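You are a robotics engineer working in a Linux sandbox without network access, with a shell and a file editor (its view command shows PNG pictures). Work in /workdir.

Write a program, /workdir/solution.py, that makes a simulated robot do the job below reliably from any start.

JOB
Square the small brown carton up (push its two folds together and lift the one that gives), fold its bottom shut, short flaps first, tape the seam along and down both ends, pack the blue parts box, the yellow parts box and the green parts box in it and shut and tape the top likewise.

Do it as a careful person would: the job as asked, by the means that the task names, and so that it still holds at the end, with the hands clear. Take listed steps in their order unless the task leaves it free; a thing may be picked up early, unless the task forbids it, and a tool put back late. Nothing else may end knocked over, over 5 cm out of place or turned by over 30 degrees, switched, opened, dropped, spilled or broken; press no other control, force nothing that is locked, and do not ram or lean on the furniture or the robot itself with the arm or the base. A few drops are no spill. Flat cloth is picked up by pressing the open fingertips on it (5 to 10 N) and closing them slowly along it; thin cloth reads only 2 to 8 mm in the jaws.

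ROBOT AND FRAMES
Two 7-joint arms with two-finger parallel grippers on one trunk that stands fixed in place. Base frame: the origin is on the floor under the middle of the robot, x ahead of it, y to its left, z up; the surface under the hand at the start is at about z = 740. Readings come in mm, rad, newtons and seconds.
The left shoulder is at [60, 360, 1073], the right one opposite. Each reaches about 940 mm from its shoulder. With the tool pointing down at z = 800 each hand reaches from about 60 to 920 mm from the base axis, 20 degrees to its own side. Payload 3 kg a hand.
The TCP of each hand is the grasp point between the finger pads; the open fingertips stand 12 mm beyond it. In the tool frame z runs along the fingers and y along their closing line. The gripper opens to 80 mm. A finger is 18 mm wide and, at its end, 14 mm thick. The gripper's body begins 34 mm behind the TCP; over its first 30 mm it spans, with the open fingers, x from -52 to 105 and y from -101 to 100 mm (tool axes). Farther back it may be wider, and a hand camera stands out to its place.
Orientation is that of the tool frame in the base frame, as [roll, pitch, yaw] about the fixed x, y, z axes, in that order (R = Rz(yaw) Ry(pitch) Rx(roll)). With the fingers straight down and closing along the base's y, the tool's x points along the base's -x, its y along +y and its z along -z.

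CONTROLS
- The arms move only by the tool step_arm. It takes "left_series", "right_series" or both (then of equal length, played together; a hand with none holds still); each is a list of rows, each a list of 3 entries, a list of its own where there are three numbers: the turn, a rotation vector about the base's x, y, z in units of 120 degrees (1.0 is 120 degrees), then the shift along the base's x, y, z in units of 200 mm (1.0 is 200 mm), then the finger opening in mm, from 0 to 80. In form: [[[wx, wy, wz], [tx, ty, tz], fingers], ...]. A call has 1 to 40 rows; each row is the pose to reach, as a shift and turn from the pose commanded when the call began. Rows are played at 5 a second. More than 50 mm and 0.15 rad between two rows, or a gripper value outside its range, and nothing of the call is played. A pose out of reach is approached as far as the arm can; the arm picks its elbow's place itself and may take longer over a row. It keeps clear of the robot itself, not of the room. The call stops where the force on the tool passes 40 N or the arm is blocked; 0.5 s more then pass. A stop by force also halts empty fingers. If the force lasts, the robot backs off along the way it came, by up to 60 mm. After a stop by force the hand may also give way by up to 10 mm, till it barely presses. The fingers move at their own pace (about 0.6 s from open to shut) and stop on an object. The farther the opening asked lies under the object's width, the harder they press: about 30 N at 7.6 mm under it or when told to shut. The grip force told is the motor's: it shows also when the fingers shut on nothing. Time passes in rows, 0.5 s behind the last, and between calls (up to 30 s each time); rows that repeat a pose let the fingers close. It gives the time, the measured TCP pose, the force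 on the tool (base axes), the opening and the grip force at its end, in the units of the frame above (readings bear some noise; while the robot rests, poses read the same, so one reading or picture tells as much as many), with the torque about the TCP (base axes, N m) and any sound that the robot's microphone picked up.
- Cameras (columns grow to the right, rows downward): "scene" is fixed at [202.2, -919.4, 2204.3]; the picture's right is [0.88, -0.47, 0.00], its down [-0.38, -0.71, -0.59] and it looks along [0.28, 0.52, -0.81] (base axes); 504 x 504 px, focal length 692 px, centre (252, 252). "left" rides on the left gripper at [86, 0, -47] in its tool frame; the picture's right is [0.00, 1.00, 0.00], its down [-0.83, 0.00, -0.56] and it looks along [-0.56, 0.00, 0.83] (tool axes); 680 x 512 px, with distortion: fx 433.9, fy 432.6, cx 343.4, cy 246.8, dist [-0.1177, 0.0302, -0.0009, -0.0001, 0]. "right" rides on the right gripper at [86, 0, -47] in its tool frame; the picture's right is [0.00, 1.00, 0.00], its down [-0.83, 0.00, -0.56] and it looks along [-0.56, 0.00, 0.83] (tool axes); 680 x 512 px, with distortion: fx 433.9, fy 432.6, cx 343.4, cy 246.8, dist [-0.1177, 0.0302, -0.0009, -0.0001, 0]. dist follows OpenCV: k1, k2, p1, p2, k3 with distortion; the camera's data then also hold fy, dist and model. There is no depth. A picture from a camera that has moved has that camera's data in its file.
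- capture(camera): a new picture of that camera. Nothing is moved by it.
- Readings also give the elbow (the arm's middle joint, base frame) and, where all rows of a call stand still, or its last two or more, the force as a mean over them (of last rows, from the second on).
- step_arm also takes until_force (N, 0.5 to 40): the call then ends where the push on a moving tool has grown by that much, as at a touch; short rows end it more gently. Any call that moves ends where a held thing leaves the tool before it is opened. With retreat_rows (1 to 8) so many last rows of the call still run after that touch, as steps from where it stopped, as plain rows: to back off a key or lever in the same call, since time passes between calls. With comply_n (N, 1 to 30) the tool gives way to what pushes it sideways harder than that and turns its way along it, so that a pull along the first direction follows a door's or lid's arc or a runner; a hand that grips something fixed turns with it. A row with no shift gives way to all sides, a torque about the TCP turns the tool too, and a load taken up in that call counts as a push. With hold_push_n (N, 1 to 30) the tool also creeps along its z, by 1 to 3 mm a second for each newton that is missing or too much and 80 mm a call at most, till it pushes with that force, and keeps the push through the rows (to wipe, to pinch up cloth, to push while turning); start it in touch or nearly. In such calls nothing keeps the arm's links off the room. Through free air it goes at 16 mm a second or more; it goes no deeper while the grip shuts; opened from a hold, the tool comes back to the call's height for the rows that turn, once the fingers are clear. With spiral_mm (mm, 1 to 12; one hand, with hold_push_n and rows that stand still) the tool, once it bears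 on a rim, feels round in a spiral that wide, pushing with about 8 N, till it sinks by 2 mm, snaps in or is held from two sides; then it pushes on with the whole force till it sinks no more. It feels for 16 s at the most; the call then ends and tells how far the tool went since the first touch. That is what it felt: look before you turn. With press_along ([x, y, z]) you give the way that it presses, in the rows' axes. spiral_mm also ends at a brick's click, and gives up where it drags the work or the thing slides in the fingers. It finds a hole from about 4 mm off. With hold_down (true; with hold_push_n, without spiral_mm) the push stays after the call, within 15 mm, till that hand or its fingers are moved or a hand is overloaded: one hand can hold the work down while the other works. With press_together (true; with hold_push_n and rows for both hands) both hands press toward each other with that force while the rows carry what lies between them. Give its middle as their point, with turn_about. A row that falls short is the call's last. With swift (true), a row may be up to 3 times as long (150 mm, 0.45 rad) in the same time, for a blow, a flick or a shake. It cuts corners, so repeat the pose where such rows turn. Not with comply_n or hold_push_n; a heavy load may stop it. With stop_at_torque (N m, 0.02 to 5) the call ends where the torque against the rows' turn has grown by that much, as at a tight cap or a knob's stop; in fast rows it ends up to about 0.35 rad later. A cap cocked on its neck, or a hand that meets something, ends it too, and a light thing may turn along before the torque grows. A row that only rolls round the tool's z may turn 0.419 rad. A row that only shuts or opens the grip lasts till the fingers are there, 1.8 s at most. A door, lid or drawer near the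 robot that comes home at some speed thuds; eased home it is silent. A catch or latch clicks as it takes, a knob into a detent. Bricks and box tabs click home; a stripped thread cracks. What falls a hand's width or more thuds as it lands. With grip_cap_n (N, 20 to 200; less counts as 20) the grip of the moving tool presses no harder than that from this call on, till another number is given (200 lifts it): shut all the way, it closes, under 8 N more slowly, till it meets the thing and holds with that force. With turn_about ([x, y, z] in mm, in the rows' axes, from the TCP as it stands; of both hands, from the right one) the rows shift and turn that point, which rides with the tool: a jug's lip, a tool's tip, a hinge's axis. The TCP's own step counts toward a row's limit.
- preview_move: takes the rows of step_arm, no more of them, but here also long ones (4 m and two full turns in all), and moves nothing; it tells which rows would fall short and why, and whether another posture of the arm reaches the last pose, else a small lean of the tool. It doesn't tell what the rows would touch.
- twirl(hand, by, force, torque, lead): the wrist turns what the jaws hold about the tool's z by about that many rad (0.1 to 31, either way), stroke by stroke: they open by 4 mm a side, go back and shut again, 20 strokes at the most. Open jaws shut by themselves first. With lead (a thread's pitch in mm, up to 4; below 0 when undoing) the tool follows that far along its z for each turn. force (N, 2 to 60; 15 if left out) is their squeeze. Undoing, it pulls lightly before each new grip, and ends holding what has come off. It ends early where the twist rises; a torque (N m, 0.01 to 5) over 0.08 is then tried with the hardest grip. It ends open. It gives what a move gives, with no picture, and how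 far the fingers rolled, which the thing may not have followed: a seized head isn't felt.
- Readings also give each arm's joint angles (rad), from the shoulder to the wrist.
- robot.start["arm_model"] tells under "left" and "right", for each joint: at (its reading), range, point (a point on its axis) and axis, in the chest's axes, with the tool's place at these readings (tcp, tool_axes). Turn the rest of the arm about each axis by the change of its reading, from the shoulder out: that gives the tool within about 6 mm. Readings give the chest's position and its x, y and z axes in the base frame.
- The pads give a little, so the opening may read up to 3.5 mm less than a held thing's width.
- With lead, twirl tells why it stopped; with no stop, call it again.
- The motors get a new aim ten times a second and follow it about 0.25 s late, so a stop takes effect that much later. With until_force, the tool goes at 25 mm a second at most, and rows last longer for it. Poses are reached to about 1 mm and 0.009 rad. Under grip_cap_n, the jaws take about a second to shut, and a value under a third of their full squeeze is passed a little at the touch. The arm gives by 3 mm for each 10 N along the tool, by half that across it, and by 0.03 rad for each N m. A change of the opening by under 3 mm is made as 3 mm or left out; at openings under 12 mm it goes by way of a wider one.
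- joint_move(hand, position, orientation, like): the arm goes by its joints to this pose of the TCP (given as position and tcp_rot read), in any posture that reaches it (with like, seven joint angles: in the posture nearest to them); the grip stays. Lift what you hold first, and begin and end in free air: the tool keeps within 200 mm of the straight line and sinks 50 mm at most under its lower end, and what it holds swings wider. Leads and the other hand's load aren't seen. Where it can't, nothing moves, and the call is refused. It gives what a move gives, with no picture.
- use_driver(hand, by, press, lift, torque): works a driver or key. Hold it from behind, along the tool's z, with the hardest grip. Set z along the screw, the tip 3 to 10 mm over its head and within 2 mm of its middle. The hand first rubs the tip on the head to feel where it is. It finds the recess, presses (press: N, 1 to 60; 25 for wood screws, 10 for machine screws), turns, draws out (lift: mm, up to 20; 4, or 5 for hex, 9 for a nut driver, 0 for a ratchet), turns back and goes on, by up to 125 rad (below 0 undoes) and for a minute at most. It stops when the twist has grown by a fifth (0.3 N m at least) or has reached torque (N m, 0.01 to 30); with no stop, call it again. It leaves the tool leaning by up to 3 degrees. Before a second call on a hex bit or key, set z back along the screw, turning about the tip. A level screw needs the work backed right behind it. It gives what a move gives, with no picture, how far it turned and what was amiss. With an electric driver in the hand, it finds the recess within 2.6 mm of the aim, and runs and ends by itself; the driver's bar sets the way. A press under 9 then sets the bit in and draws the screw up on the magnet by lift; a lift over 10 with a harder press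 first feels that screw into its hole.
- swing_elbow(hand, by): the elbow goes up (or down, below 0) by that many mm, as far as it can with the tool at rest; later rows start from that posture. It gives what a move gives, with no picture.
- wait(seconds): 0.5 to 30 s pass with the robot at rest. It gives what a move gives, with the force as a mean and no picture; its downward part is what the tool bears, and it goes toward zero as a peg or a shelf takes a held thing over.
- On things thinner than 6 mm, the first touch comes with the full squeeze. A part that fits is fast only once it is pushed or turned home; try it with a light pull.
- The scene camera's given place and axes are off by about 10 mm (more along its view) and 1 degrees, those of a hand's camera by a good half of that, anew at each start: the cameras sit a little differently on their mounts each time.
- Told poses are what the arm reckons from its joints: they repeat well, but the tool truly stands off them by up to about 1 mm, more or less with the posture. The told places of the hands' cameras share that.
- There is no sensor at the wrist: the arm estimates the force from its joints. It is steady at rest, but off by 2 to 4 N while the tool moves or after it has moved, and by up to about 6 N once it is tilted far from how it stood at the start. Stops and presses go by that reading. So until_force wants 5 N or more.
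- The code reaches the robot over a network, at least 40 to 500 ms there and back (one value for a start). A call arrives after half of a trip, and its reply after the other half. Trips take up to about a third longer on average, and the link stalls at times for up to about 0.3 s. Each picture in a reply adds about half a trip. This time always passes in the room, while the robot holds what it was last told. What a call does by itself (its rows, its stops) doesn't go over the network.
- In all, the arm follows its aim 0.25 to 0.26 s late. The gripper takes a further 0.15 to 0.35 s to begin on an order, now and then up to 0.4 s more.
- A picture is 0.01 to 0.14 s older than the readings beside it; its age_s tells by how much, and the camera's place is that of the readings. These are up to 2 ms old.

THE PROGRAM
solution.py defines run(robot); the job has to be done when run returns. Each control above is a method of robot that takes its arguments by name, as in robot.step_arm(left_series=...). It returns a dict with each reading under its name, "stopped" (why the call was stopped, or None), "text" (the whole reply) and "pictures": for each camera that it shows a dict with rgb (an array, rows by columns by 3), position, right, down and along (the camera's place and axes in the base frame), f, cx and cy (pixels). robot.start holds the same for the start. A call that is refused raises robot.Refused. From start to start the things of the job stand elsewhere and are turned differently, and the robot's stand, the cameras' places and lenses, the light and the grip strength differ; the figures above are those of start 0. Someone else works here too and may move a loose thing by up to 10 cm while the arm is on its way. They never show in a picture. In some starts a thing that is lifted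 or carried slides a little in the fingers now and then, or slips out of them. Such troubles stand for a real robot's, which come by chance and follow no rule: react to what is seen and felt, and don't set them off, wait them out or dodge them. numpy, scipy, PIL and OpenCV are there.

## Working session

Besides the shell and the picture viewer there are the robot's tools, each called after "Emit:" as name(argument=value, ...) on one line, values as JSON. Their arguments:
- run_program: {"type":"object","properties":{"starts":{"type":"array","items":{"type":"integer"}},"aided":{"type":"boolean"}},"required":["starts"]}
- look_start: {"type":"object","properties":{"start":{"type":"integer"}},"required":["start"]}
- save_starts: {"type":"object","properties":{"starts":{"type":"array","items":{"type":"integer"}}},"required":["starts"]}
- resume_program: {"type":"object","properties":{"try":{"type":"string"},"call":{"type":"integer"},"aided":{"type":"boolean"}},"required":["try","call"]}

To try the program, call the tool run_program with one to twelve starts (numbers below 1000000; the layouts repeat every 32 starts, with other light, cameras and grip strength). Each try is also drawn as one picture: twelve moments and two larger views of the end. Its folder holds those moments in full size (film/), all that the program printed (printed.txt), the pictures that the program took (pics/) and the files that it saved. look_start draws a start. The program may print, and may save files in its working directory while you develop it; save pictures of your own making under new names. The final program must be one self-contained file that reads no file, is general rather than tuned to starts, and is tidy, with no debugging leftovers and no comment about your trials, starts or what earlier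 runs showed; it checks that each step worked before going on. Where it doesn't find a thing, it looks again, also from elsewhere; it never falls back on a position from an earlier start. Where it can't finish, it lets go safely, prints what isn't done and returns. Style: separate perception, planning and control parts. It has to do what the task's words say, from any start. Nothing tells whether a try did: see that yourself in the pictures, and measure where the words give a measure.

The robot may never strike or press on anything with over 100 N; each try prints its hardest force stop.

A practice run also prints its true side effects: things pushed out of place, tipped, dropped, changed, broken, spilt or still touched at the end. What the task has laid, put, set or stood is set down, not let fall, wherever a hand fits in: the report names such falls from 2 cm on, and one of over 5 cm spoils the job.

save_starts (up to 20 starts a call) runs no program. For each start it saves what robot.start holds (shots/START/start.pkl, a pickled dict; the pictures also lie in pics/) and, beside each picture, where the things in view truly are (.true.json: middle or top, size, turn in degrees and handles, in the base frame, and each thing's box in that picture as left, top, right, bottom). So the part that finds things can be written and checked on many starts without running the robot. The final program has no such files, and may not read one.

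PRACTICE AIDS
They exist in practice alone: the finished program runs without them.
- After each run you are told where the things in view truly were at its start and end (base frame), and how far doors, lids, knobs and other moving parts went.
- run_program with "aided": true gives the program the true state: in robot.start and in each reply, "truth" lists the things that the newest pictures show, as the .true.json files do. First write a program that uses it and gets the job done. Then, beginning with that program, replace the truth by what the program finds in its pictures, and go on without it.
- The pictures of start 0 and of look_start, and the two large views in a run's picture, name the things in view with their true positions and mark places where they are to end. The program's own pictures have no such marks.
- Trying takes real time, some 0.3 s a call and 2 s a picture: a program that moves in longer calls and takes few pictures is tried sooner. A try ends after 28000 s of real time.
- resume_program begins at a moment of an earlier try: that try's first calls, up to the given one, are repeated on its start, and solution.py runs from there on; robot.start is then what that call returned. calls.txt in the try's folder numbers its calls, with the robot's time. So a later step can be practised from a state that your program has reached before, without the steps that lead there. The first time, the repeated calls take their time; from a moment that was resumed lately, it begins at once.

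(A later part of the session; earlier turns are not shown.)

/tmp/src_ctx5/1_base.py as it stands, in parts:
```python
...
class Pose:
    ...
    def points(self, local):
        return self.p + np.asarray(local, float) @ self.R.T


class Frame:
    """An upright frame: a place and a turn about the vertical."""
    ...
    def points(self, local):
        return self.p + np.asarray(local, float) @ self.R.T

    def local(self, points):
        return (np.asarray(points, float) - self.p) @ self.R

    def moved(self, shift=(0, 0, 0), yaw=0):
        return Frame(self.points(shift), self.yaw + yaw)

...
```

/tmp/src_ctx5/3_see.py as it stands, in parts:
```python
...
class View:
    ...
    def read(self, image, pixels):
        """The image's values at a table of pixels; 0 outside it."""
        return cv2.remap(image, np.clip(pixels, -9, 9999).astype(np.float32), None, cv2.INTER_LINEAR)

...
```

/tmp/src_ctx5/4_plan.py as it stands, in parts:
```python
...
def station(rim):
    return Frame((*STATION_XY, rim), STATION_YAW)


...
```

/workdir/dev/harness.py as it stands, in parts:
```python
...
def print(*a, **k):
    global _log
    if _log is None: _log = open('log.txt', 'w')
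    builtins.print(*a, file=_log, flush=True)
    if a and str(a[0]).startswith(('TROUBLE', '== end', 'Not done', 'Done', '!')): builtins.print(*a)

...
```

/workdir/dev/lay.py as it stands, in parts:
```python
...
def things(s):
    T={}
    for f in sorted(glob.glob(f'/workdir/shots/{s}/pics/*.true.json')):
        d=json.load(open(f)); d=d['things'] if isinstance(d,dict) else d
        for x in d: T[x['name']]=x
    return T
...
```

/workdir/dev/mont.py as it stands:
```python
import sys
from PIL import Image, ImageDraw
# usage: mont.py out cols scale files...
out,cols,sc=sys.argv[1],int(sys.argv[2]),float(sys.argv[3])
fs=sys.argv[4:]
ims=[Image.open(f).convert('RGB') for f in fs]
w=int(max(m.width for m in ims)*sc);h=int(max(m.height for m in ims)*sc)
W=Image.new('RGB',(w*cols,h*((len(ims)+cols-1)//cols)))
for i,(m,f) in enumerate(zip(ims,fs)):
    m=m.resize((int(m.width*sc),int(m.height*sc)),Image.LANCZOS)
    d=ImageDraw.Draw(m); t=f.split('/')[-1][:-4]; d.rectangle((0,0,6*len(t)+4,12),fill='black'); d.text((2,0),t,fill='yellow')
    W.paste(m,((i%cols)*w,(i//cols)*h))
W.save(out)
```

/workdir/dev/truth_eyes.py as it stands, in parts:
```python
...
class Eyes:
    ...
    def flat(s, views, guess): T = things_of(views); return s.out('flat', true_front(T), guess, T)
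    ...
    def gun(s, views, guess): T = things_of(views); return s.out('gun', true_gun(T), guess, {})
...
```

```bash
cd /workdir; ls runs/057_start38 | head -150 | tr '\n' ' '; echo; cat runs/057_start38/log.txt | cut -c1-200 | head -150
```

```text
calls.txt film film.png log.txt pics printed.txt solution.py state.pkl v002_survey_l.pkl v002_survey_l.png v003_survey_r.pkl v003_survey_r.png v005_survey_l.pkl v005_survey_l.png v006_survey_r.pkl v006_survey_r.png v008_survey_l.pkl v008_survey_l.png v009_survey_r.pkl v009_survey_r.png v011_survey_l.pkl v011_survey_l.png v012_survey_r.pkl v012_survey_r.png v014_survey_l.pkl v014_survey_l.png v015_survey_r.pkl v015_survey_r.png v017_survey_l.pkl v017_survey_l.png v018_survey_r.pkl v018_survey_r.png v021_boxes_l.pkl v021_boxes_l.png v023_boxes_l.pkl v023_boxes_l.png v027_boxes_l.pkl v027_boxes_l.png v031_flat_r.pkl v031_flat_r.png v036_flat_r.pkl v036_flat_r.png v038_flat_l.pkl v038_flat_l.png v039_flat_r.pkl v039_flat_r.png v046_held_l.pkl v046_held_l.png v052_lying_l.pkl v052_lying_l.png v053_lying_r.pkl v053_lying_r.png v055_lying_l.pkl v055_lying_l.png v058_pinched_l.pkl v058_pinched_l.png v060_aloft_l.pkl v060_aloft_l.png v067_open_r.pkl v067_open_r.png v073_open_r.pkl v073_open_r.png v079_shorts_r.pkl v079_shorts_r.png v089_long1_r.pkl v089_long1_r.png v094_long2_l.pkl v094_long2_l.png v095_long2_r.pkl v095_long2_r.png v098_shut_r.pkl v098_shut_r.png v100_gun_r.pkl v100_gun_r.png v103_gripped_r.pkl v103_gripped_r.png v106_tape_l.pkl v106_tape_l.png v107_tape_r.pkl v107_tape_r.png v112_tape_l.pkl v112_tape_l.png v115_tape_l.pkl v115_tape_l.png v127_gun_r.pkl v127_gun_r.png v129_taped_l.pkl v129_taped_l.png v130_taped_r.pkl v130_taped_r.png v135_flip_s.pkl v135_flip_s.png v137_flip_s.pkl v137_flip_s.png v139_flip_s.pkl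 v139_flip_s.png v143_upright_l.pkl v143_upright_l.png v144_upright_r.pkl v144_upright_r.png v149_boxes_l.pkl v149_boxes_l.png v151_boxes_l.pkl v151_boxes_l.png v155_held_l.pkl v155_held_l.png v159_boxes_l.pkl v159_boxes_l.png v163_boxes_r.pkl v163_boxes_r.png v165_boxes_r.pkl v165_boxes_r.png v170_pack_l.pkl v170_pack_l.png v171_pack_r.pkl v171_pack_r.png v177_inside_r.pkl v177_inside_r.png v182_inside_r.pkl v182_inside_r.png v184_packed_l.pkl v184_packed_l.png v185_packed_r.pkl v185_packed_r.png v189_boxes_l.pkl v189_boxes_l.png v191_boxes_l.pkl v191_boxes_l.png v195_held_l.pkl v195_held_l.png v199_boxes_l.pkl v199_boxes_l.png v202_boxes_r.pkl v202_boxes_r.png v204_boxes_r.pkl v204_boxes_r.png v209_pack_l.pkl v209_pack_l.png v210_pack_r.pkl v210_pack_r.png v215_inside_r.pkl v215_inside_r.png v220_inside_r.pkl v220_inside_r.png v222_packed_l.pkl v222_packed_l.png v223_packed_r.pkl v223_packed_r.png v227_boxes_l.pkl v227_boxes_l.png 
== survey @0 t=0 [ 0.1 -0.   0.   2.2  0.   1.   0.2] [ 0.2  0.2  0.1  2.  -0.   1.   0.3]
   SEE flat [ 730. -100.  740.] 0.0 lw=2 rw=2
   SEE gun [ 718.8 -543.   769. ] 5.0 
   SEE boxes b[602.0, 223.0, 760.0] 135 t0 y[730.0, 140.0, 760.0] -93 t0 g[850.0, 142.0, 760.0] -174 t0
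== clear_table @18 t=20 [ 0.3  0.2  0.1  2.  -0.6  0.4 -2.2] [-0.1  0.1  0.2  2.2 -0.3  0.2 -2.8]
[19] parked left [-0.1 -0.4  0.   2.5  0.   1.1 -0.4] [-0.1 -0.4  0.   2.5  0.   1.1 -0.4] [ 480.5  379.9 1080.4] | l lag[0. 0. 0.] F[-0.1  1.4 -0.5] g80.0 | r lag[0. 0. 0.] F[ 0.7 -2.2  2. ] g80.0
[19] parked right [-0.6 -0.3  0.1  2.4  0.   1.1 -0.5] [-0.6 -0.3  0.1  2.4  0.   1.1 -0.5] [ 449.3 -560.1 1080.4] | l lag[0. 0. 0.] F[-0.1  1.4 -0.5] g80.0 | r lag[0. 0. 0.] F[ 0.7 -2.2  2. ] g80.0
[19] [(np.str_('green'), 'drag', 'left', [812.0, 270.0])] | l lag[0. 0. 0.] F[-0.1  1.4 -0.5] g80.0 | r lag[0. 0. 0.] F[ 0.7 -2.2  2. ] g80.0
   SEE boxes b[602.0, 223.0, 760.0] 135 t0 y[730.0, 140.0, 760.0] -93 t0 g[850.0, 142.0, 760.0] -174 t0
   SEE boxes b[602.0, 223.0, 760.0] 135 t0 y[730.0, 140.0, 760.0] -93 t0 g[850.0, 142.0, 760.0] -174 t0
[24] on box | l lag[0.5 0.2 3.1] F[-0.9  2.4  5.1] g0.0 | r lag[ 0.1  0.  -0.1] F[ 0.8 -2.1  1.3] g80.0
[25] dragged | l lag[ 0.6 -2.1  2.9] F[ 0.7 -2.2  4.8] g0.0 | r lag[ 0.2  0.  -0.2] F[ 1.  -2.2  0.8] g80.0
   SEE boxes b[602.0, 223.0, 760.0] 135 t0 y[730.0, 140.0, 760.0] -93 t0 g[811.0, 271.0, 760.0] -174 t0
[27] goal [812. 270. 740.] -174 | l lag[0. 0. 0.] F[ 0.3  1.  -1. ] g0.0 | r lag[ 0.5  0.1 -0.3] F[ 0.8 -0.7  1.6] g80.0
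== draw_near @27 t=44 [-0.2  0.7  0.3  1.7 -0.3  0.3 -3.1] [-0.6 -0.3  0.1  2.4  0.   1.1 -0.5]
[29] parked left [-0.3 -0.4  0.2  2.5  0.1  1.1 -0.5] [-0.  -0.4 -0.   2.5 -0.   1.1 -0.4] [ 479.6  380.2 1080.5] | l lag[0. 0. 0.] F[ 0.3  0.3 -0.5] g0.0 | r lag[ 0.3  0.  -0.2] F[-0.2 -1.1  1.7] g80
   SEE flat [ 730. -100.  740.] 0.0 lw=2 rw=2
   SEE flat [637. -99. 740.] 1.0 lw=2 rw=2
== square @36 t=63 [-0.  -0.4 -0.   2.5 -0.   1.1 -0.4] [-0.1  0.4  0.4  2.  -0.2  0.8  0.4]
   SEE flat [637. -99. 740.] 1.0 lw=2 rw=2
[41] pressed | l lag[ 2.1  7.  -0.3] F[-0.5 13.9  2.5] g11.8 | r lag[ 0.9 -9.3  0.2] F[  1.2 -16.7   1.8] g30.4
[42] square 15 | l lag[ 1.9  6.1 -0.4] F[ 0.9 13.3  2.2] g12.0 | r lag[ 0.1 -6.5 -0.3] F[  1.1 -12.5   0.9] g30.4
[43] square 90 | l lag[1.3 2.3 1.7] F[-0.3  7.8  4. ] g12.0 | r lag[ 0.4 -1.6  3.6] F[-1.2 -5.1 11.3] g30.4
[44] square 89.5 | l lag[1.2 2.6 1.5] F[-0.7  9.1  3.5] g12.0 | r lag[ 0.8 -1.4  3.7] F[-0.7 -4.3  9. ] g30.4
== prop @44 t=81 [ 0.3  0.8  0.2  1.9 -0.2  0.5 -1. ] [-0.5  0.5  0.7  2.  -0.4  0.8 -1.1]
   SEE lying [635. -96. 740.] 2.0 lw=89 rw=89
[48] propped | l lag[-1.7 -1.2 -0.4] F[-5.   1.6  1.4] g0.0 | r lag[ 1.8 -1.   3.7] F[ 3.2 -2.9  8.2] g30.4
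   SEE lying [638. -83. 740.] 1.0 bbf=-1 fbf=-3 lbf=42 lw=84 rw=84
== stand_up @53 t=106 [ 1.   0.4  0.2  2.4 -1.9  1.5 -0.4] [-0.7 -0.1  0.7  2.2  0.1  1.1 -1. ]
[57] pinched | l lag[ 0.3 -0.2  0.6] F[-2.6  0.7  2.9] g3.4 | r lag[0.  0.1 0. ] F[ 1.  -1.   1.1] g79.6
[59] aloft | l lag[0. 0. 0.] F[-0.2  0.7 -1.6] g3.4 | r lag[-0.1  0.1  0.2] F[ 0.3 -1.3  0.8] g79.6
[62] [ 636.4 -116.7 1002.6] | l lag[0. 0. 0.] F[1.  0.6 0.2] g3.4 | r lag[0. 0. 0.] F[ 0.4 -1.4  1. ] g79.6
[62] set | l lag[0. 0. 0.] F[1.  0.6 0.2] g3.4 | r lag[0. 0. 0.] F[ 0.4 -1.4  1. ] g79.6
== fold_short @64 t=131 [ 0.1 -0.1  0.5  2.   0.   1.2  0.2] [-1.  -0.4  0.5  2.4  0.2  1.1 -0.6]
[65] parked left [-0.1 -0.4  0.   2.5  0.   1.1 -0.4] [-0.1 -0.4  0.   2.5  0.   1.1 -0.4] [ 479.7  379.2 1080.4] | l lag[0. 0. 0.] F[-0.2  0.2 -0.3] g30.4 | r lag[0.1 0.3 0. ] F[ 0.7 -2.   1.8] g79.6
   SEE standing [ 680.  -212.5  923. ] 80.3 fbf=-4 ftf=1 lbf=42 lw=82 rw=82
[69] on edge | l lag[-0.1  0.1  0.1] F[0.2 1.6 0.3] g30.4 | r lag[ 1.  -0.8  5. ] F[ 0.2 -0.1  9. ] g0.0
[70] bent | l lag[0. 0. 0.] F[-0.1  1.1 -0.1] g30.4 | r lag[0.9 0.3 2. ] F[ 1.2 -0.7  5.5] g0.0
   SEE standing [ 687.  -219.5  923. ] 76.1 bbf=-1 fbf=-1 ftf=1 lbf=42 lw=88 rbf=95 rw=88
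[75] on edge | l lag[0.  0.  0.1] F[-1.   0.6 -0.3] g30.4 | r lag[-0.3 -0.7  0.2] F[ 0.6 -1.7  1.6] g0.0
[76] bent | l lag[0.  0.  0.1] F[ 0.1  0.6 -0.6] g30.4 | r lag[ 1.3 -1.1  2.4] F[ 1.4 -1.2  6.3] g0.0
== fold_long @77 t=169 [-0.1 -0.4  0.   2.5  0.   1.1 -0.4] [-0.4  0.1  0.6  2.   0.1  0.9  2. ]
   SEE standing [ 678.5 -214.5  923. ] 76.1 bbf=-1 fbf=-2 ftf=1 lbf=91 lw=88 rbf=61 rw=88
[81] shorts held | l lag[-0.1  0.   0.1] F[ 0.7  1.5 -0.6] g0.0 | r lag[ 0.3 -0.9  1.7] F[ 0.6 -1.3  7.3] g79.7
[84] long 60 | l lag[-1.4 -2.6  6.1] F[-0.6 -5.  10. ] g0.0 | r lag[-0.3  2.   1. ] F[1.1 3.5 6.1] g80.0
[86] long 90 | l lag[-0.2 -0.3  1.8] F[ 0.3 -0.8  3.6] g0.0 | r lag[0.1 0.1 0.1] F[ 0.  -1.1  0.7] g80.0
   SEE standing [ 685.5 -211.   923. ] 73.2 bbf=44 btf=1 fbf=-1 lbf=84 lw=88 rbf=89 rw=88
[92] long 90 | l lag[ 0.7 -0.2  2.1] F[0.1 2.4 3.9] g0.0 | r lag[-0.3 -0.3  0.2] F[ 0.7 -1.5  2.3] g80.0
   SEE standing [ 681.  -219.5  923. ] 73.7 bbf=38 fbf=45 ftf=1 lbf=89 lw=88 rbf=89 rw=88
[97] longs held | l lag[ 0.7 -1.1 12.4] F[-0.5  1.4 24.1] g80.0 | r lag[-0.6 -0.2  0.2] F[ 1.  -1.2  2.3] g80.0
   SEE standing [ 681.  -219.5  923. ] 73.7 bbf=90 fbf=90 ftf=1 lbf=90 lw=88 rbf=90 rw=88
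== take_gun @98 t=221 [ 0.4  0.7  0.6  1.7 -2.3  0.9 -0.9] [-0.6  0.1  0.5  1.9  1.   1.2  1.4]
   SEE gun [ 718.8 -543.   769. ] 5.0 
[104] gun | l lag[ 0.5 -1.1 12.4] F[ 0.5  0.9 23.7] g80.0 | r lag[0. 0. 0.] F[-0.2 -2.7 -2.8] g22.0
== tape @104 t=235 [ 0.4  0.7  0.6  1.7 -2.3  0.9 -0.9] [-0.8  0.1  0.5  2.2 -0.   0.9 -0.2]
[105] start | l lag[-1.  -1.1 12.4] F[ 0.8 -0.1 22.8] g80.0 | r lag[0. 0. 0.] F[-2.4 -2.2 -2.5] g21.8 Mx4 j4=1.24
[108] roll (-128, -62, 86)  | l lag[-1.  -1.1 12.4] F[ 0.2 -0.3 23.3] g80.0 | r lag[-0.8 -2.3  0.5] F[-1.4 -5.9 -2.9] g22.0 Mx-63 j4=1.41
[109] roll (-116, -6, 86) rip, rip | l lag[-1.1 -1.1 12.7] F[ 0.2  0.2 24. ] g80.0 | r lag[-0.6 -2.5  0.4] F[-2.7 -6.6 -3.3] g22.9 Mx-77 j4=1.47
[110] roll (-114, 15, 90) rip | l lag[-1.1 -0.8 12.4] F[ 0.3 -0.2 23. ] g80.0 | r lag[ 0.4 -0.7  3.3] F[-1.4 -2.7  4.8] g22.0 Mx8 j4=1.42
[111] roll (0, 15, 90) rip, rip, rip | l lag[-1.  -0.9 12.4] F[ 0.4 -0.6 23.2] g80.0 | r lag[ 0.5 -0.8  3.3] F[-2.3 -2.9  5.8] g22.0 Mx19 j4=1.91
[117] roll (121, 15, 90) rip, rip, rip | l lag[ 0.3 -1.8 11.4] F[-0.2  0.2 21.5] g80.0 | r lag[ 0.4 -1.   2.8] F[-2.2 -3.1  7.8] g21.8 Mx11 j4=2.32
[118] roll (130, -4, 22) rip | l lag[ 0.3 -1.8 11.4] F[-1.3 -1.4 21.3] g80.0 | r lag[0.4 1.2 0. ] F[-1.4  3.8 -1.4] g22.6 Mx62 j4=2.92
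[119] roll (124, -54, 22) rip | l lag[ 0.2 -1.8 11.4] F[-0.3 -1.2 20.2] g80.0 | r lag[0.2 1.5 0.7] F[-1.2  3.  -2.5] g23.4 Mx78 j4=2.85
[120] roll (215, -40, 72) snap | l lag[ 0.3 -1.9 11.4] F[-0.1 -0.7 20.6] g80.0 | r lag[ 0.2 -0.7  1. ] F[-2.6 -2.4 -2.3] g22.6 Mx23 j4=2.80
[121] off  | l lag[ 2.1  0.4 11.4] F[ 0.4 -0.1 20.8] g80.0 | r lag[0. 0. 0.] F[ 0.4 -1.3 -4.1] g22.0
== put_gun @122 t=299 [-0.3  1.1  1.2  1.3  0.   1.  -1.4] [-1.3  0.1  1.   2.2 -0.1  0.9 -0.2]
[124] gun down | l lag[-0.1 -0.1 -0.2] F[ 1.  -0.9 -1.9] g80.0 | r lag[ 0.1 -1.   1. ] F[-0.7 -1.3  4. ] g22.0
   SEE gun [ 720.8 -543.   769. ] 5.0 
== turn_over @127 t=307 [-0.3  1.1  1.2  1.3  0.   1.  -1.4] [-0.9  0.7  0.8  1.6 -0.5  1.  -0.1]
   SEE standing [ 681.  -219.5  923. ] 74.3 bbf=90 fbf=90 ftf=1 lbf=90 lw=88 rbf=90 rw=88
[132] clamped | l lag[10.3 -2.1  0.1] F[14.9  0.3 -2. ] g80.0 | r lag[-8.8 -3.1 -0.3] F[-17.5  -2.5   2.8] g0.0 Mx0 j4=2.04
[133] aloft | l lag[ 9.7 -1.7 -0.4] F[15.8  2.3 -2. ] g80.0 | r lag[-9.4 -3.3 -1.4] F[-18.9  -5.1   0.3] g0.0 Mx14 j4=2.03
[134] rolled | l lag[10.7 -2.2 -1.4] F[15.7  1.2 -1.3] g80.0 | r lag[-8.7 -2.8 -1.6] F[-18.   -5.5   0.6] g0.0 Mx-27 j4=2.00
   FLIP [ 701. -215.  939.] 90.0
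[136] rolled | l lag[10.3 -1.5 -1.7] F[15.9  2.2 -2.5] g80.0 | r lag[-9.3 -3.  -1.5] F[-18.2  -5.6   1.1] g0.0 Mx6 j4=1.98
   FLIP [ 672.5 -210.   909.5] -180.0
[138] low | l lag[10.2 -0.9 -1.1] F[15.3  1.3 -1.7] g80.0 | r lag[-9.1 -2.9 -0.9] F[-17.8  -5.6   2.1] g0.0 Mx-4 j4=1.93
   FLIP [ 672.  -210.5  806. ] 180.0
[140] down | l lag[10.  -1.4  1. ] F[16.4  2.6  3.7] g80.0 | r lag[-9.2 -3.2  1.6] F[-18.2  -3.5   9.4] g0.0 Mx10 j4=1.90
   SEE boxes b[602.0, 223.0, 760.0] 135 t0 y[730.0, 140.0, 760.0] -93 t0 g[811.0, 271.0, 760.0] -174 t0
   SEE standing [ 670.5 -210.   839.6] 80.3 bbf=90 fbf=90 ftf=1 lbf=90 lw=88 rbf=90 rw=88
== pack('blue',1) @145 t=345 [-0.7 -0.5  0.6  2.4  0.3  1.1 -0.6] [-0.9 -0.1  0.9  2.   0.1  1.1  1. ]
[145] [(np.str_('blue'), 'lift', 'left', [740.0, -6.0])] | l lag[0. 0. 0.] F[ 0.4  0.1 -0.5] g80.0 | r lag[0. 0. 0.] F[1.3 0.  1.2] g0.0
[147] parked right [-0.9 -0.4  0.4  2.4  0.2  1.1 -0.6] [-0.5 -0.3 -0.   2.4 -0.   1.1 -0.5] [ 449.8 -560.1 1079.6] | l lag[ 0.4 -0.7  0. ] F[ 0.3  2.  -0.5] g80.0 | r lag[0. 0. 0.] F[ 1.6 -2.4  1.6] 
   SEE boxes b[602.0, 223.0, 760.0] 135 t0 y[730.0, 140.0, 760.0] -93 t0 g[811.0, 271.0, 760.0] -174 t0
   SEE boxes b[602.0, 223.0, 760.0] 135 t0 y[730.0, 140.0, 760.0] -93 t0 g[811.0, 271.0, 760.0] -174 t0
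[153] picked | l lag[0.  0.  0.3] F[ 0.4 -0.3  3.4] g51.0 | r lag[-0.2  0.2  0. ] F[-0.1 -1.1  0.4] g0.0
[156] set | l lag[-0.1  0.4  1.2] F[-0.1  1.9  2.1] g51.0 | r lag[-0.2  0.2  0. ] F[ 0.6 -0.5  1.7] g0.0
   SEE boxes b[740.0, -6.0, 760.0] 30 t0 y[730.0, 140.0, 760.0] -93 t0 g[811.0, 271.0, 760.0] -174 t0
[161] parked left [-1.  -0.6  0.8  2.4  0.5  1.2 -0.8] [ 0.  -0.4 -0.   2.5 -0.   1.1 -0.4] [ 480.5  378.7 1080.3] | l lag[0. 0. 0.] F[ 0.4 -0.1  0.4] g66.0 | r lag[ 0.   0.1 -0.2] F[ 0.9 -0.3  0.7] g
   SEE boxes b[740.0, -6.0, 760.0] 30 t0 y[730.0, 140.0, 760.0] -93 t0 g[811.0, 271.0, 760.0] -174 t0
   SEE boxes b[740.0, -6.0, 760.0] 30 t0 y[730.0, 140.0, 760.0] -93 t0 g[811.0, 271.0, 760.0] -174 t0
[167] picked | l lag[-0.4  0.2 -0.5] F[ 0.5  0.8 -0.4] g66.0 | r lag[0. 0. 0.] F[ 0.3 -0.8  1.3] g51.0
   SEE boxes b[657.0, -187.0, 1012.0] 80 t14 y[730.0, 140.0, 760.0] -93 t0 g[811.0, 271.0, 760.0] -174 t0
   SEE standing [ 670.5 -210.   839.6] 80.3 bbf=90 fbf=90 ftf=1 lbf=90 lw=88 rbf=90 rw=88
[174] inside False | l lag[ 0.6 -0.3 -0.5] F[-0.6 -1.2 -2. ] g66.0 | r lag[-0.3 -0.2 -1.3] F[-1.  -0.9  0.1] g51.0 Mx20 j4=1.73
[175] laid False | l lag[ 0.4 -0.2 -0.4] F[-0.5 -1.  -2.1] g66.0 | r lag[-0.1 -0.7  1.3] F[-0.9 -0.8  5. ] g51.0 Mx11 j4=1.73
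[180] beside | l lag[ 0.5 -0.2 -0.4] F[-0.4 -1.9 -2.2] g66.0 | r lag[-0.3 -0.5 -1.1] F[-0.7 -1.1  1.5] g0.0 Mx28 j4=1.79
[181] pushed | l lag[ 0.6 -0.3 -0.5] F[-0.3 -1.9 -2.2] g66.0 | r lag[ 0.  -0.4 -1.4] F[-1.1 -1.4  1.6] g79.9 Mx5 j4=1.83
   SEE boxes b[585.0, -175.0, 767.0] 80 t0 y[730.0, 140.0, 760.0] -93 t0 g[811.0, 271.0, 760.0] -174 t0
   SEE standing [ 670.5 -210.   839.6] 80.3 bbf=90 fbf=90 ftf=1 lbf=90 lw=88 rbf=90 rw=88
== pack('yellow',-1) @185 t=427 [0.  0.6 0.2 1.6 1.2 1.3 1.1] [-0.2  0.4  0.5  1.8 -0.2  1.1 -1. ]
[185] [(np.str_('yellow'), 'lift', 'left', [740.0, -6.0])] | l lag[ 0.5  0.4 -0.5] F[ 1.5 -1.  -2.4] g66.0 | r lag[0. 0. 0.] F[ 0.5 -0.3  1.1] g79.9
[187] parked right [-0.7 -0.3  0.2  2.4  0.1  1.1 -0.5] [-0.5 -0.3 -0.   2.4 -0.   1.1 -0.5] [ 450.1 -560.1 1080.8] | l lag[ 0.3  0.5 -0.4] F[ 1.4 -0.4 -1.7] g66.0 | r lag[0. 0. 0.] F[ 1.2 -2.2  0.4] 
   SEE boxes b[585.0, -175.0, 767.0] 80 t0 y[730.0, 140.0, 760.0] -93 t0 g[811.0, 271.0, 760.0] -174 t0
   SEE boxes b[585.0, -175.0, 767.0] 80 t0 y[730.0, 140.0, 760.0] -93 t0 g[811.0, 271.0, 760.0] -174 t0
[193] picked | l lag[-0.1  0.   0.2] F[-1.2  1.4 -0.3] g51.0 | r lag[0.2 0.1 0. ] F[0.6 0.1 1.6] g79.9
[196] set | l lag[0.7 0.9 0.8] F[-0.1  1.6  1.6] g51.0 | r lag[0.2 0.1 0. ] F[ 1.  -1.1  1.5] g79.9
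   SEE boxes b[585.0, -175.0, 767.0] 80 t0 y[741.0, -6.0, 760.0] -150 t0 g[811.0, 271.0, 760.0] -174 t0
[200] parked left [-0.1 -0.4  0.1  2.5  0.   1.1 -0.4] [-0.1 -0.4  0.1  2.5  0.   1.1 -0.4] [ 479.6  380.2 1080.4] | l lag[0. 0. 0.] F[-1.   0.4 -1.1] g66.0 | r lag[0.3 0.3 0. ] F[ 0.  -0.4  0.8] g79.
   SEE boxes b[585.0, -175.0, 767.0] 80 t0 y[741.0, -6.0, 760.0] -150 t0 g[811.0, 271.0, 760.0] -174 t0
   SEE boxes b[585.0, -175.0, 767.0] 80 t0 y[741.0, -6.0, 760.0] -150 t0 g[811.0, 271.0, 760.0] -174 t0
[206] picked | l lag[ 0.6 -0.9 -0.5] F[-0.1  1.1 -0.7] g66.0 | r lag[-1.   0.3  0.5] F[-0.1 -1.7  0.1] g51.0
   SEE boxes b[585.0, -175.0, 767.0] 80 t0 y[677.0, -191.0, 1012.0] -100 t3 g[811.0, 271.0, 760.0] -174 t0
   SEE standing [ 670.5 -210.   839.6] 80.3 bbf=90 fbf=90 ftf=1 lbf=90 lw=88 rbf=90 rw=88
[212] inside False | l lag[-0.2 -0.  -0.3] F[ 0.2 -0.6 -1.4] g66.0 | r lag[0.1 0.2 0.2] F[-2.5 -0.2  0.1] g51.0 Mx12 j4=1.80
[213] laid False | l lag[-0.2 -0.  -0.3] F[ 0.3 -0.4 -1.3] g66.0 | r lag[-0.3  0.1  0.6] F[-0.6 -1.4 -0.4] g51.0 Mx26 j4=1.79
[218] beside | l lag[-0.2 -0.  -0.3] F[ 0.1 -0.3 -0.6] g66.0 | r lag[ 0.  -0.3  0.6] F[-1.6 -2.   1.9] g0.0 Mx18 j4=1.74
[219] pushed | l lag[-0.2 -0.  -0.3] F[-0.2 -0.6 -1.1] g66.0 | r lag[ 0.5 -0.4  1.2] F[-0.9  0.7  3.8] g79.4 Mx-10 j4=1.76
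   SEE boxes b[586.0, -175.0, 767.0] 80 t0 y[762.0, -206.0, 767.0] -100 t0 g[811.0, 271.0, 760.0] -174 t0
   SEE standing [ 671.5 -210.   839.6] 80.3 bbf=90 fbf=90 ftf=1 lbf=90 lw=88 rbf=90 rw=88
== pack('green',0) @223 t=509 [-0.   0.6  0.3  1.6  1.1  1.3  1.1] [-0.2  0.4  0.6  1.8 -0.2  1.  -1. ]
[223] [(np.str_('green'), 'lift', 'left', [740.0, -6.0])] | l lag[ 0.1 -0.2 -0.4] F[ 1.3 -0.2 -1.8] g66.0 | r lag[0. 0. 0.] F[ 0.4 -1.8  0.8] g79.6
[225] parked right [-0.7 -0.3  0.2  2.4  0.1  1.1 -0.5] [-0.5 -0.3 -0.   2.4 -0.   1.1 -0.5] [ 450.2 -560.  1080.4] | l lag[-0.1 -0.4 -0.5] F[-0.5 -0.4 -1.8] g66.0 | r lag[0. 0. 0.] F[ 1.6 -0.9  0.7] 
   SEE boxes b[586.0, -175.0, 767.0] 80 t0 y[762.0, -206.0, 767.0] -100 t0 g[811.0, 271.0, 760.0] -174 t0
   SEE boxes b[586.0, -175.0, 767.0] 80 t0 y[762.0, -206.0, 767.0] -100 t0 g[811.0, 271.0, 760.0] -174 t0
[231] picked | l lag[ 0.1 -0.1  0.3] F[-0.2  0.5 -1.1] g51.0 | r lag[0.  0.1 0. ] F[1.2 0.2 1.1] g79.6
[234] set | l lag[ 0.2 -0.3  1.2] F[-1.1  1.2  3.1] g51.0 | r lag[-0.1  0.1  0.1] F[0.2 0.  1.2] g79.6
   SEE boxes b[586.0, -175.0, 767.0] 80 t0 y[762.0, -206.0, 767.0] -100 t0 g[740.0, -7.0, 760.0] 30 t0
[239] parked left [-0.3 -0.4  0.3  2.5  0.1  1.1 -0.5] [ 0.  -0.4 -0.   2.5 -0.   1.1 -0.4] [ 479.2  379.  1080.2] | l lag[0. 0. 0.] F[-0.7  1.4  0.6] g66.0 | r lag[0.  0.3 0.2] F[ 0.7 -1.1  0.2] g79.
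   SEE boxes b[586.0, -175.0, 767.0] 80 t0 g[740.0, -7.0, 760.0] 30 t0
   SEE boxes b[586.0, -175.0, 767.0] 80 t0 g[740.0, -7.0, 760.0] 30 t0
[245] picked | l lag[-0.6  0.3 -0.1] F[-0.6  2.7 -0.8] g66.0 | r lag[-0.1  0.1  0. ] F[ 1.  -1.3  1.5] g51.0
   SEE boxes b[586.0, -175.0, 767.0] 80 t0 y[762.0, -206.0, 767.0] -100 t0 g[672.0, -190.0, 1011.0] 80 t3
   SEE standing [ 671.5 -210.   839.6] 80.3 bbf=90 fbf=90 ftf=1 lbf=90 lw=88 rbf=90 rw=88
[252] inside False | l lag[ 0.2 -0.2  0.3] F[-2.  -0.4 -0.9] g66.0 | r lag[-0.7 -0.5 -0.4] F[-1.1 -1.3 -0.1] g51.0 Mx40 j4=1.80
[253] laid False | l lag[ 0.3 -0.   0.4] F[-1.7 -0.3 -0.9] g66.0 | r lag[-0.1 -0.5  1.1] F[-2.3 -1.2  4.1] g51.0 Mx31 j4=1.79
   SEE boxes b[586.0, -175.0, 767.0] 80 t0 y[762.0, -206.0, 767.0] -100 t0 g[674.0, -190.0, 764.0] 80 t0
   SEE standing [ 671.5 -210.   839.6] 80.3 bbf=90 fbf=90 ftf=1 lbf=90 lw=88 rbf=90 rw=88
== fold_short @259 t=582 [0.  0.6 0.2 1.6 1.2 1.3 1.1] [-0.2  0.4  0.6  1.8 -0.2  1.  -1. ]
[260] parked left [-0.1 -0.4  0.   2.5  0.   1.1 -0.4] [-0.1 -0.4  0.   2.5  0.   1.1 -0.4] [ 479.7  380.2 1080.6] | l lag[0. 0. 0.] F[-1.1  0.4 -0.1] g66.0 | r lag[0. 0. 0.] F[ 1.  -0.9  0.4] g68.0
[261] parked right [-0.7 -0.3  0.2  2.4  0.1  1.1 -0.5] [-0.5 -0.3 -0.   2.4 -0.   1.1 -0.5] [ 451.  -559.8 1079.6] | l lag[ 0.4 -0.5 -0.1] F[-1.   0.6 -0.3] g66.0 | r lag[0. 0. 0.] F[-0.8 -1.8  0.6] 
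   SEE boxes b[586.0, -175.0, 767.0] 80 t0 y[762.0, -206.0, 767.0] -100 t0 g[674.0, -190.0, 764.0] 80 t0
   SEE standing [ 671.5 -210.   839.6] 80.3 fbf=90 ftf=1 lbf=90 lw=88 rw=88
[265] on edge | l lag[ 0.2 -0.2 -0.1] F[-1.1  0.6 -0.2] g66.0 | r lag[ 0.2 -0.2  4.3] F[ 0.9 -1.8  7.9] g0.0
[266] bent | l lag[ 0.3 -0.2 -0.2] F[-1.   0.3  0. ] g66.0 | r lag[-0.1  0.   0.6] F[-1.1  0.2  4.2] g0.0
   SEE boxes b[593.0, -178.0, 767.0] 82 t0 y[771.0, -204.0, 767.0] -98 t0 g[683.0, -191.0, 763.0] 82 t0
   SEE standing [ 680.  -210.5  839.6] 82.0 fbf=90 ltf=61 lw=88 rbf=90 rw=88
[271] on edge | l lag[ 0.2 -0.2 -0.1] F[-1.   0.3  0.5] g66.0 | r lag[ 1.3 -0.7  4.2] F[ 1.  -1.6 12.4] g0.0
[272] bent | l lag[ 0.3 -0.3 -0.2] F[-0.8  0.1 -0.3] g66.0 | r lag[ 0.5 -0.4  1.4] F[ 0.5 -2.6  5.2] g0.0
```

View /workdir/start0/pics/000_scene.png

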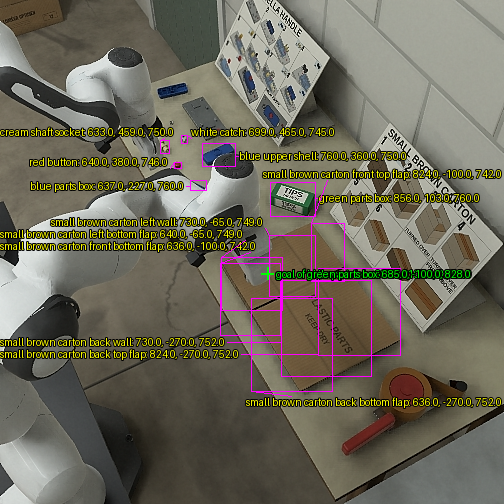

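```bash
cd /workdir; ls runs/058_start45 runs/055* | grep png | tr '\n' ' '; R=runs/057_start38; python3 dev/mont.py /tmp/m.png 3 0.72 $R/v100_gun_r.png $R/v103_gripped_r.png $R/v106_tape_l.png $R/v107_tape_r.png $R/v112_tape_l.png $R/v115_tape_l.png
```

```text
film.png v169_boxes_l.png v171_boxes_l.png v175_held_l.png v179_boxes_l.png v183_boxes_r.png v185_boxes_r.png v190_pack_l.png v191_pack_r.png v197_inside_r.png v202_inside_r.png v204_packed_l.png v205_packed_r.png v209_boxes_l.png v211_boxes_l.png v215_held_l.png v219_boxes_l.png v223_boxes_r.png v225_boxes_r.png v230_pack_l.png v231_pack_r.png v236_inside_r.png v241_inside_r.png v243_packed_l.png v244_packed_r.png v247_boxes_r.png v249_boxes_r.png v254_pack_l.png v255_pack_r.png v261_inside_r.png v264_packed_l.png v265_packed_r.png v269_open_r.png v275_open_r.png v281_shorts_r.png v291_long1_r.png v296_long2_l.png v297_long2_r.png v300_shut_r.png v302_gun_r.png v305_gripped_r.png v308_tape_l.png v309_tape_r.png v314_tape_l.png v317_tape_l.png v329_gun_r.png film.png v002_survey_l.png v003_survey_r.png v005_survey_l.png v006_survey_r.png v008_survey_l.png v009_survey_r.png v011_survey_l.png v012_survey_r.png v014_survey_l.png v015_survey_r.png v017_survey_l.png v018_survey_r.png v021_trouble_s.png 
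```

View /tmp/m.png

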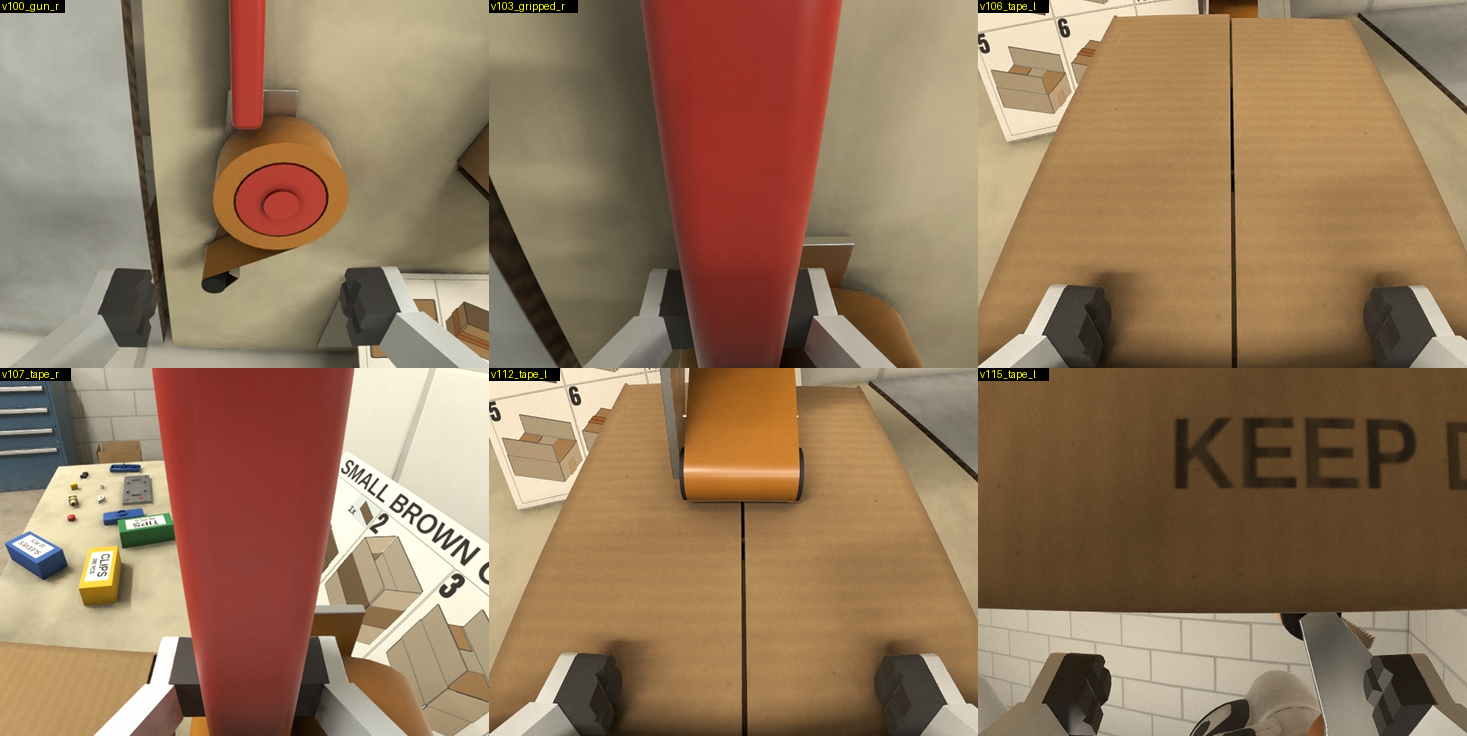

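```bash
cd /workdir; ls runs/058_start41 | grep png | tr '\n' ' '; R=runs/057_start38; python3 dev/mont.py /tmp/m.png 4 0.56 $R/v170_pack_l.png $R/v171_pack_r.png $R/v177_inside_r.png $R/v182_inside_r.png $R/v184_packed_l.png $R/v185_packed_r.png $R/v223_packed_r.png $R/v25[78]_packed_r.png $R/v26*_open_r.png $R/v155_held_l.png $R/v151_boxes_l.png
```

```text
film.png v002_survey_l.png v003_survey_r.png v005_survey_l.png v006_survey_r.png v008_survey_l.png v009_survey_r.png v011_survey_l.png v012_survey_r.png v014_survey_l.png v015_survey_r.png v017_survey_l.png v018_survey_r.png v022_boxes_l.png v024_boxes_l.png v028_held_l.png v032_boxes_l.png v035_boxes_r.png v037_boxes_r.png v041_boxes_r.png v043_boxes_r.png v045_boxes_r.png v049_held_r.png v053_boxes_r.png v057_flat_r.png v059_flatclose_r.png v064_flat_r.png v066_flat_l.png v067_flat_r.png v069_flatclose_l.png v070_flatclose_r.png v072_trouble_s.png Traceback (most recent call last):
  File "/workdir/dev/mont.py", line 6, in <module>
    ims=[Image.open(f).convert('RGB') for f in fs]
         ~~~~~~~~~~^^^
    fp = builtins.open(filename, "rb")
FileNotFoundError: [Errno 2] No such file or directory: 'runs/057_start38/v25[78]_packed_r.png'
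```

View /tmp/m.png

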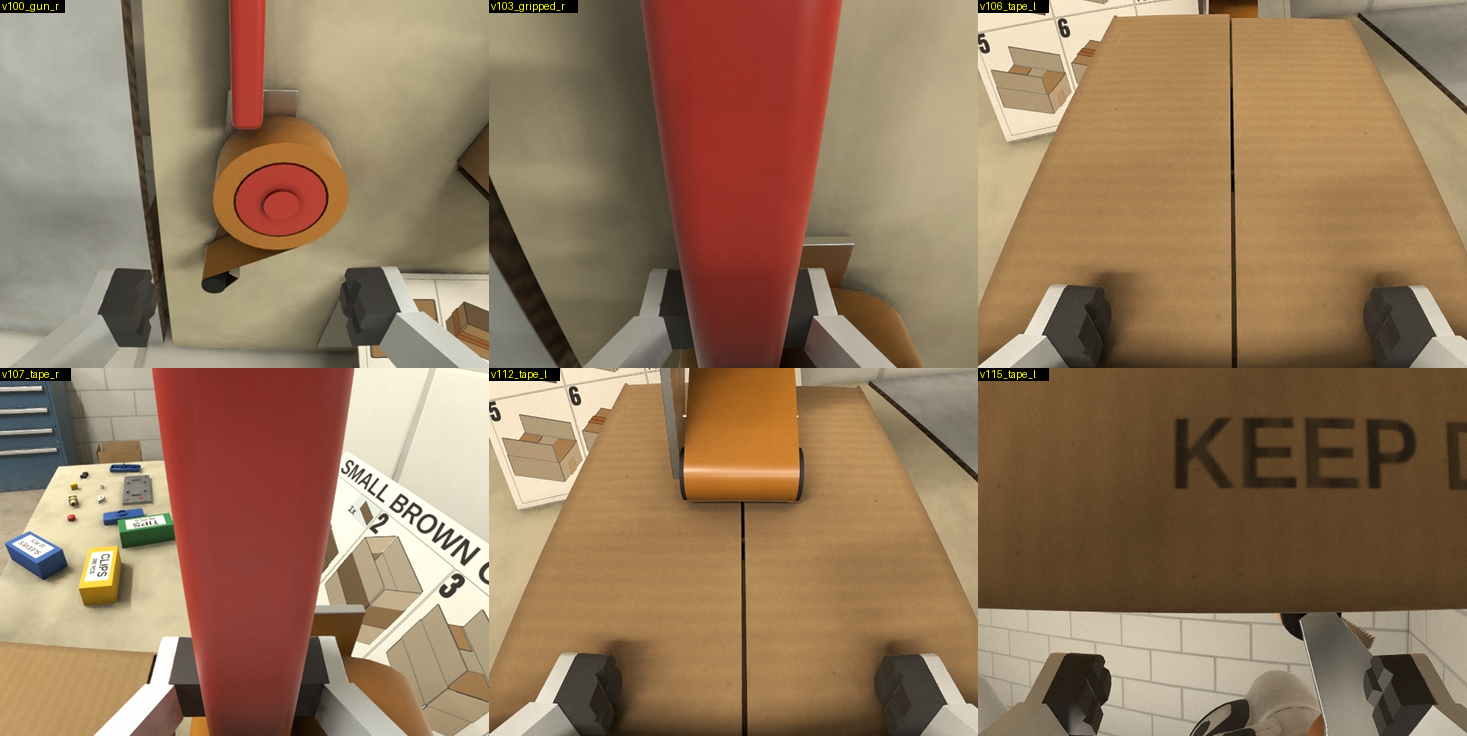

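```bash
cd /workdir; R=runs/057_start38; python3 dev/mont.py /tmp/m.png 4 0.54 $R/v170_pack_l.png $R/v171_pack_r.png $R/v177_inside_r.png $R/v182_inside_r.png $R/v184_packed_l.png $R/v185_packed_r.png $R/v223_packed_r.png $R/v259_packed_r.png $R/v26[0-5]_open_r.png $R/v155_held_l.png $R/v151_boxes_l.png runs/058_start41/v070_flatclose_r.png && echo ok
```

```text
ok
```

View /tmp/m.png

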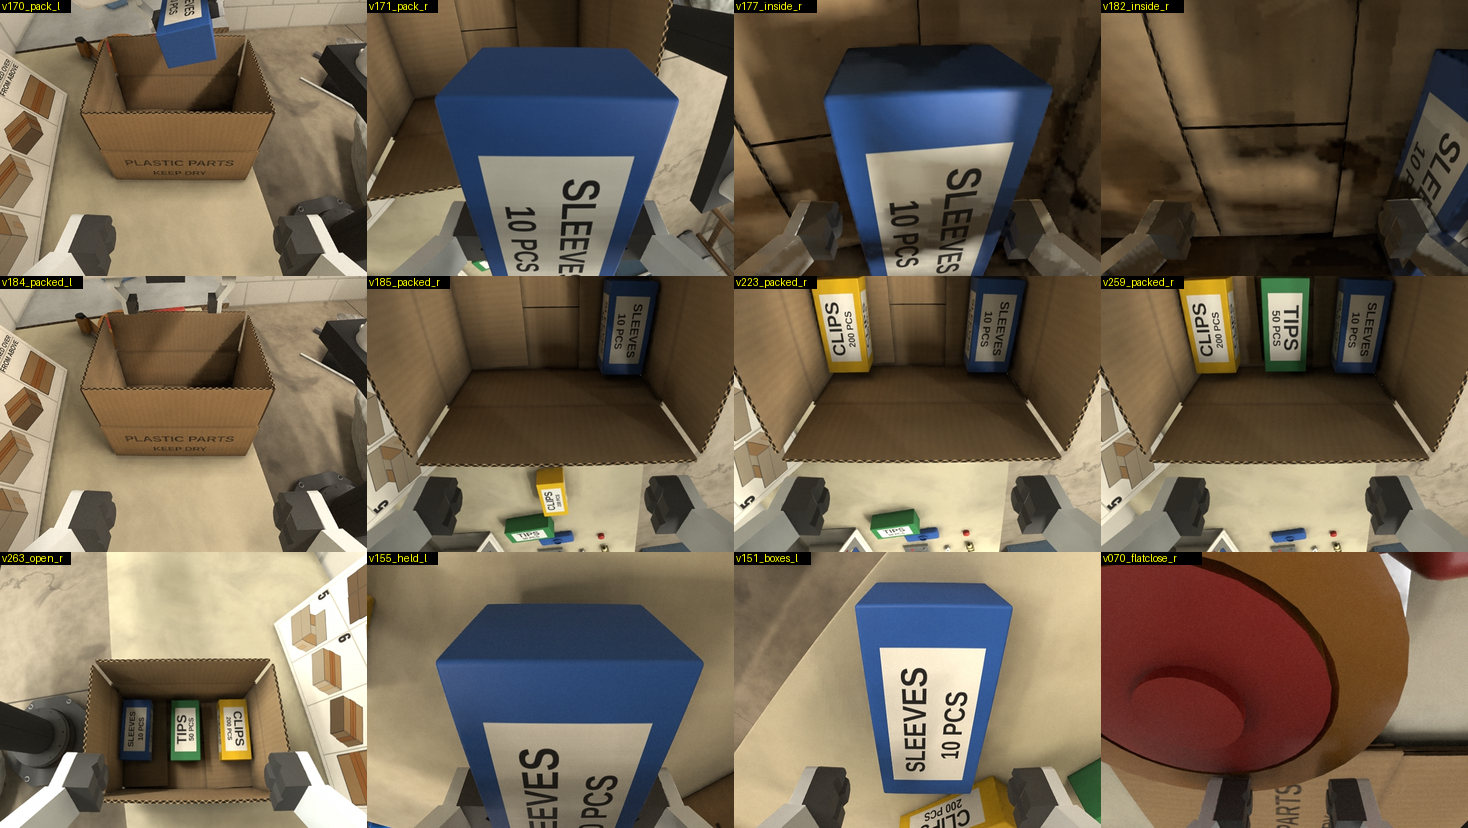

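```bash
cd /workdir; cat dev/lay.py | head -12; cat > /tmp/g.py <<'E'
import sys; sys.path.insert(0,'/workdir/dev')
for f in ('1_base','2_ctrl','4_plan'): exec(open(f'/workdir/src/{f}.py').read())
from lay import things
np.set_printoptions(precision=0,suppress=True)
def dist(p,x,y): return np.hypot(max(x[0]-p[0],0,p[0]-x[1]),max(y[0]-p[1],0,p[1]-y[1]))
for s in range(32):
    T=things(s); c=T['small brown carton']; flat=Frame((*c['centre'][:2],740),c['yaw']+90)
    if 'red tape gun' not in T: print(s,'nogun',flat.p[:2],flat.yaw); continue
    g=T['red tape gun']; gun=Frame(g['handles'][0],g['yaw']).moved((57,0,0)); roll=gun.points((75,26,0))
    st=station(0); out=[]
    for dy in range(0,140,10):
        f=Frame((637,flat.p[1]+dy,740),0); r=f.local(roll)
        if min(dist(r,(-95,115),(-345,-280)),dist(r,(-20,40),(-422,-345)))-58>6 and min(dist(f.local(gun.points((x,0,0))),(-30,50),(-335,-290)) for x in range(-114,14,8))>16: break
    print(s,flat.p[:2],round(flat.yaw),'gun',gun.p[:2],round(gun.yaw),'dy',dy,'corr',round(dist(st.local(roll),(-200,-86),(-30,30))-58),round(min(dist(st.local(gun.points((x,0,0))),(-200,-86),(-30,30)) for x in range(-114,14,8))-10))
E
python3 /tmp/g.py | paste - - | column -t -s$'\t'
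```

```text
import json,glob,numpy as np,cv2
def things(s):
    T={}
    for f in sorted(glob.glob(f'/workdir/shots/{s}/pics/*.true.json')):
        d=json.load(open(f)); d=d['things'] if isinstance(d,dict) else d
        for x in d: T[x['name']]=x
    return T
if __name__=='__main__':
  S=0.2; W,H=270,130; im=np.full((H*8,W*4,3),255,np.uint8)
  for s in range(32):
    T=things(s); o=np.array([(s%4)*W,(s//4)*H])
    px=lambda p:(o+np.array([(550-p[1])*S,(1080-p[0])*S])).astype(int)bash: column: command not found
```

```bash
cd /workdir; python3 /tmp/g.py | paste - -
```

```text
0 nogun [ 730. -100.] 0.0	1 nogun [ 708. -159.] 6.0
2 nogun [ 730. -100.] 0.0	3 nogun [ 657. -165.] 6.0
4 nogun [ 730. -100.] 0.0	5 nogun [ 717. -142.] -10.0
6 nogun [ 730. -100.] 0.0	7 nogun [ 730. -200.] 0.0
8 nogun [ 737. -171.] -11.0	9 nogun [ 676. -310.] 11.0
10 nogun [ 730. -100.] 0.0	11 nogun [ 667. -208.] 11.0
12 nogun [ 730. -150.] 0.0	13 nogun [ 672. -248.] 2.0
14 nogun [ 730. -250.] 0.0	15 nogun [ 730. -100.] 0.0
16 nogun [ 730. -250.] 0.0	17 nogun [ 740. -118.] -9.0
18 nogun [ 730. -150.] 0.0	19 nogun [ 730. -300.] 0.0
20 nogun [ 730. -200.] 0.0	21 nogun [ 734. -164.] -15.0
22 nogun [ 730. -200.] 0.0	23 nogun [ 748. -238.] -6.0
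24 nogun [ 730. -200.] 0.0	25 nogun [ 725. -290.] 1.0
26 nogun [ 688. -115.] -6.0	27 nogun [ 682. -214.] -8.0
28 nogun [ 670. -288.] 4.0	29 nogun [ 730. -150.] 0.0
30 nogun [ 713. -246.] -11.0	31 nogun [ 686. -208.] 1.0
```

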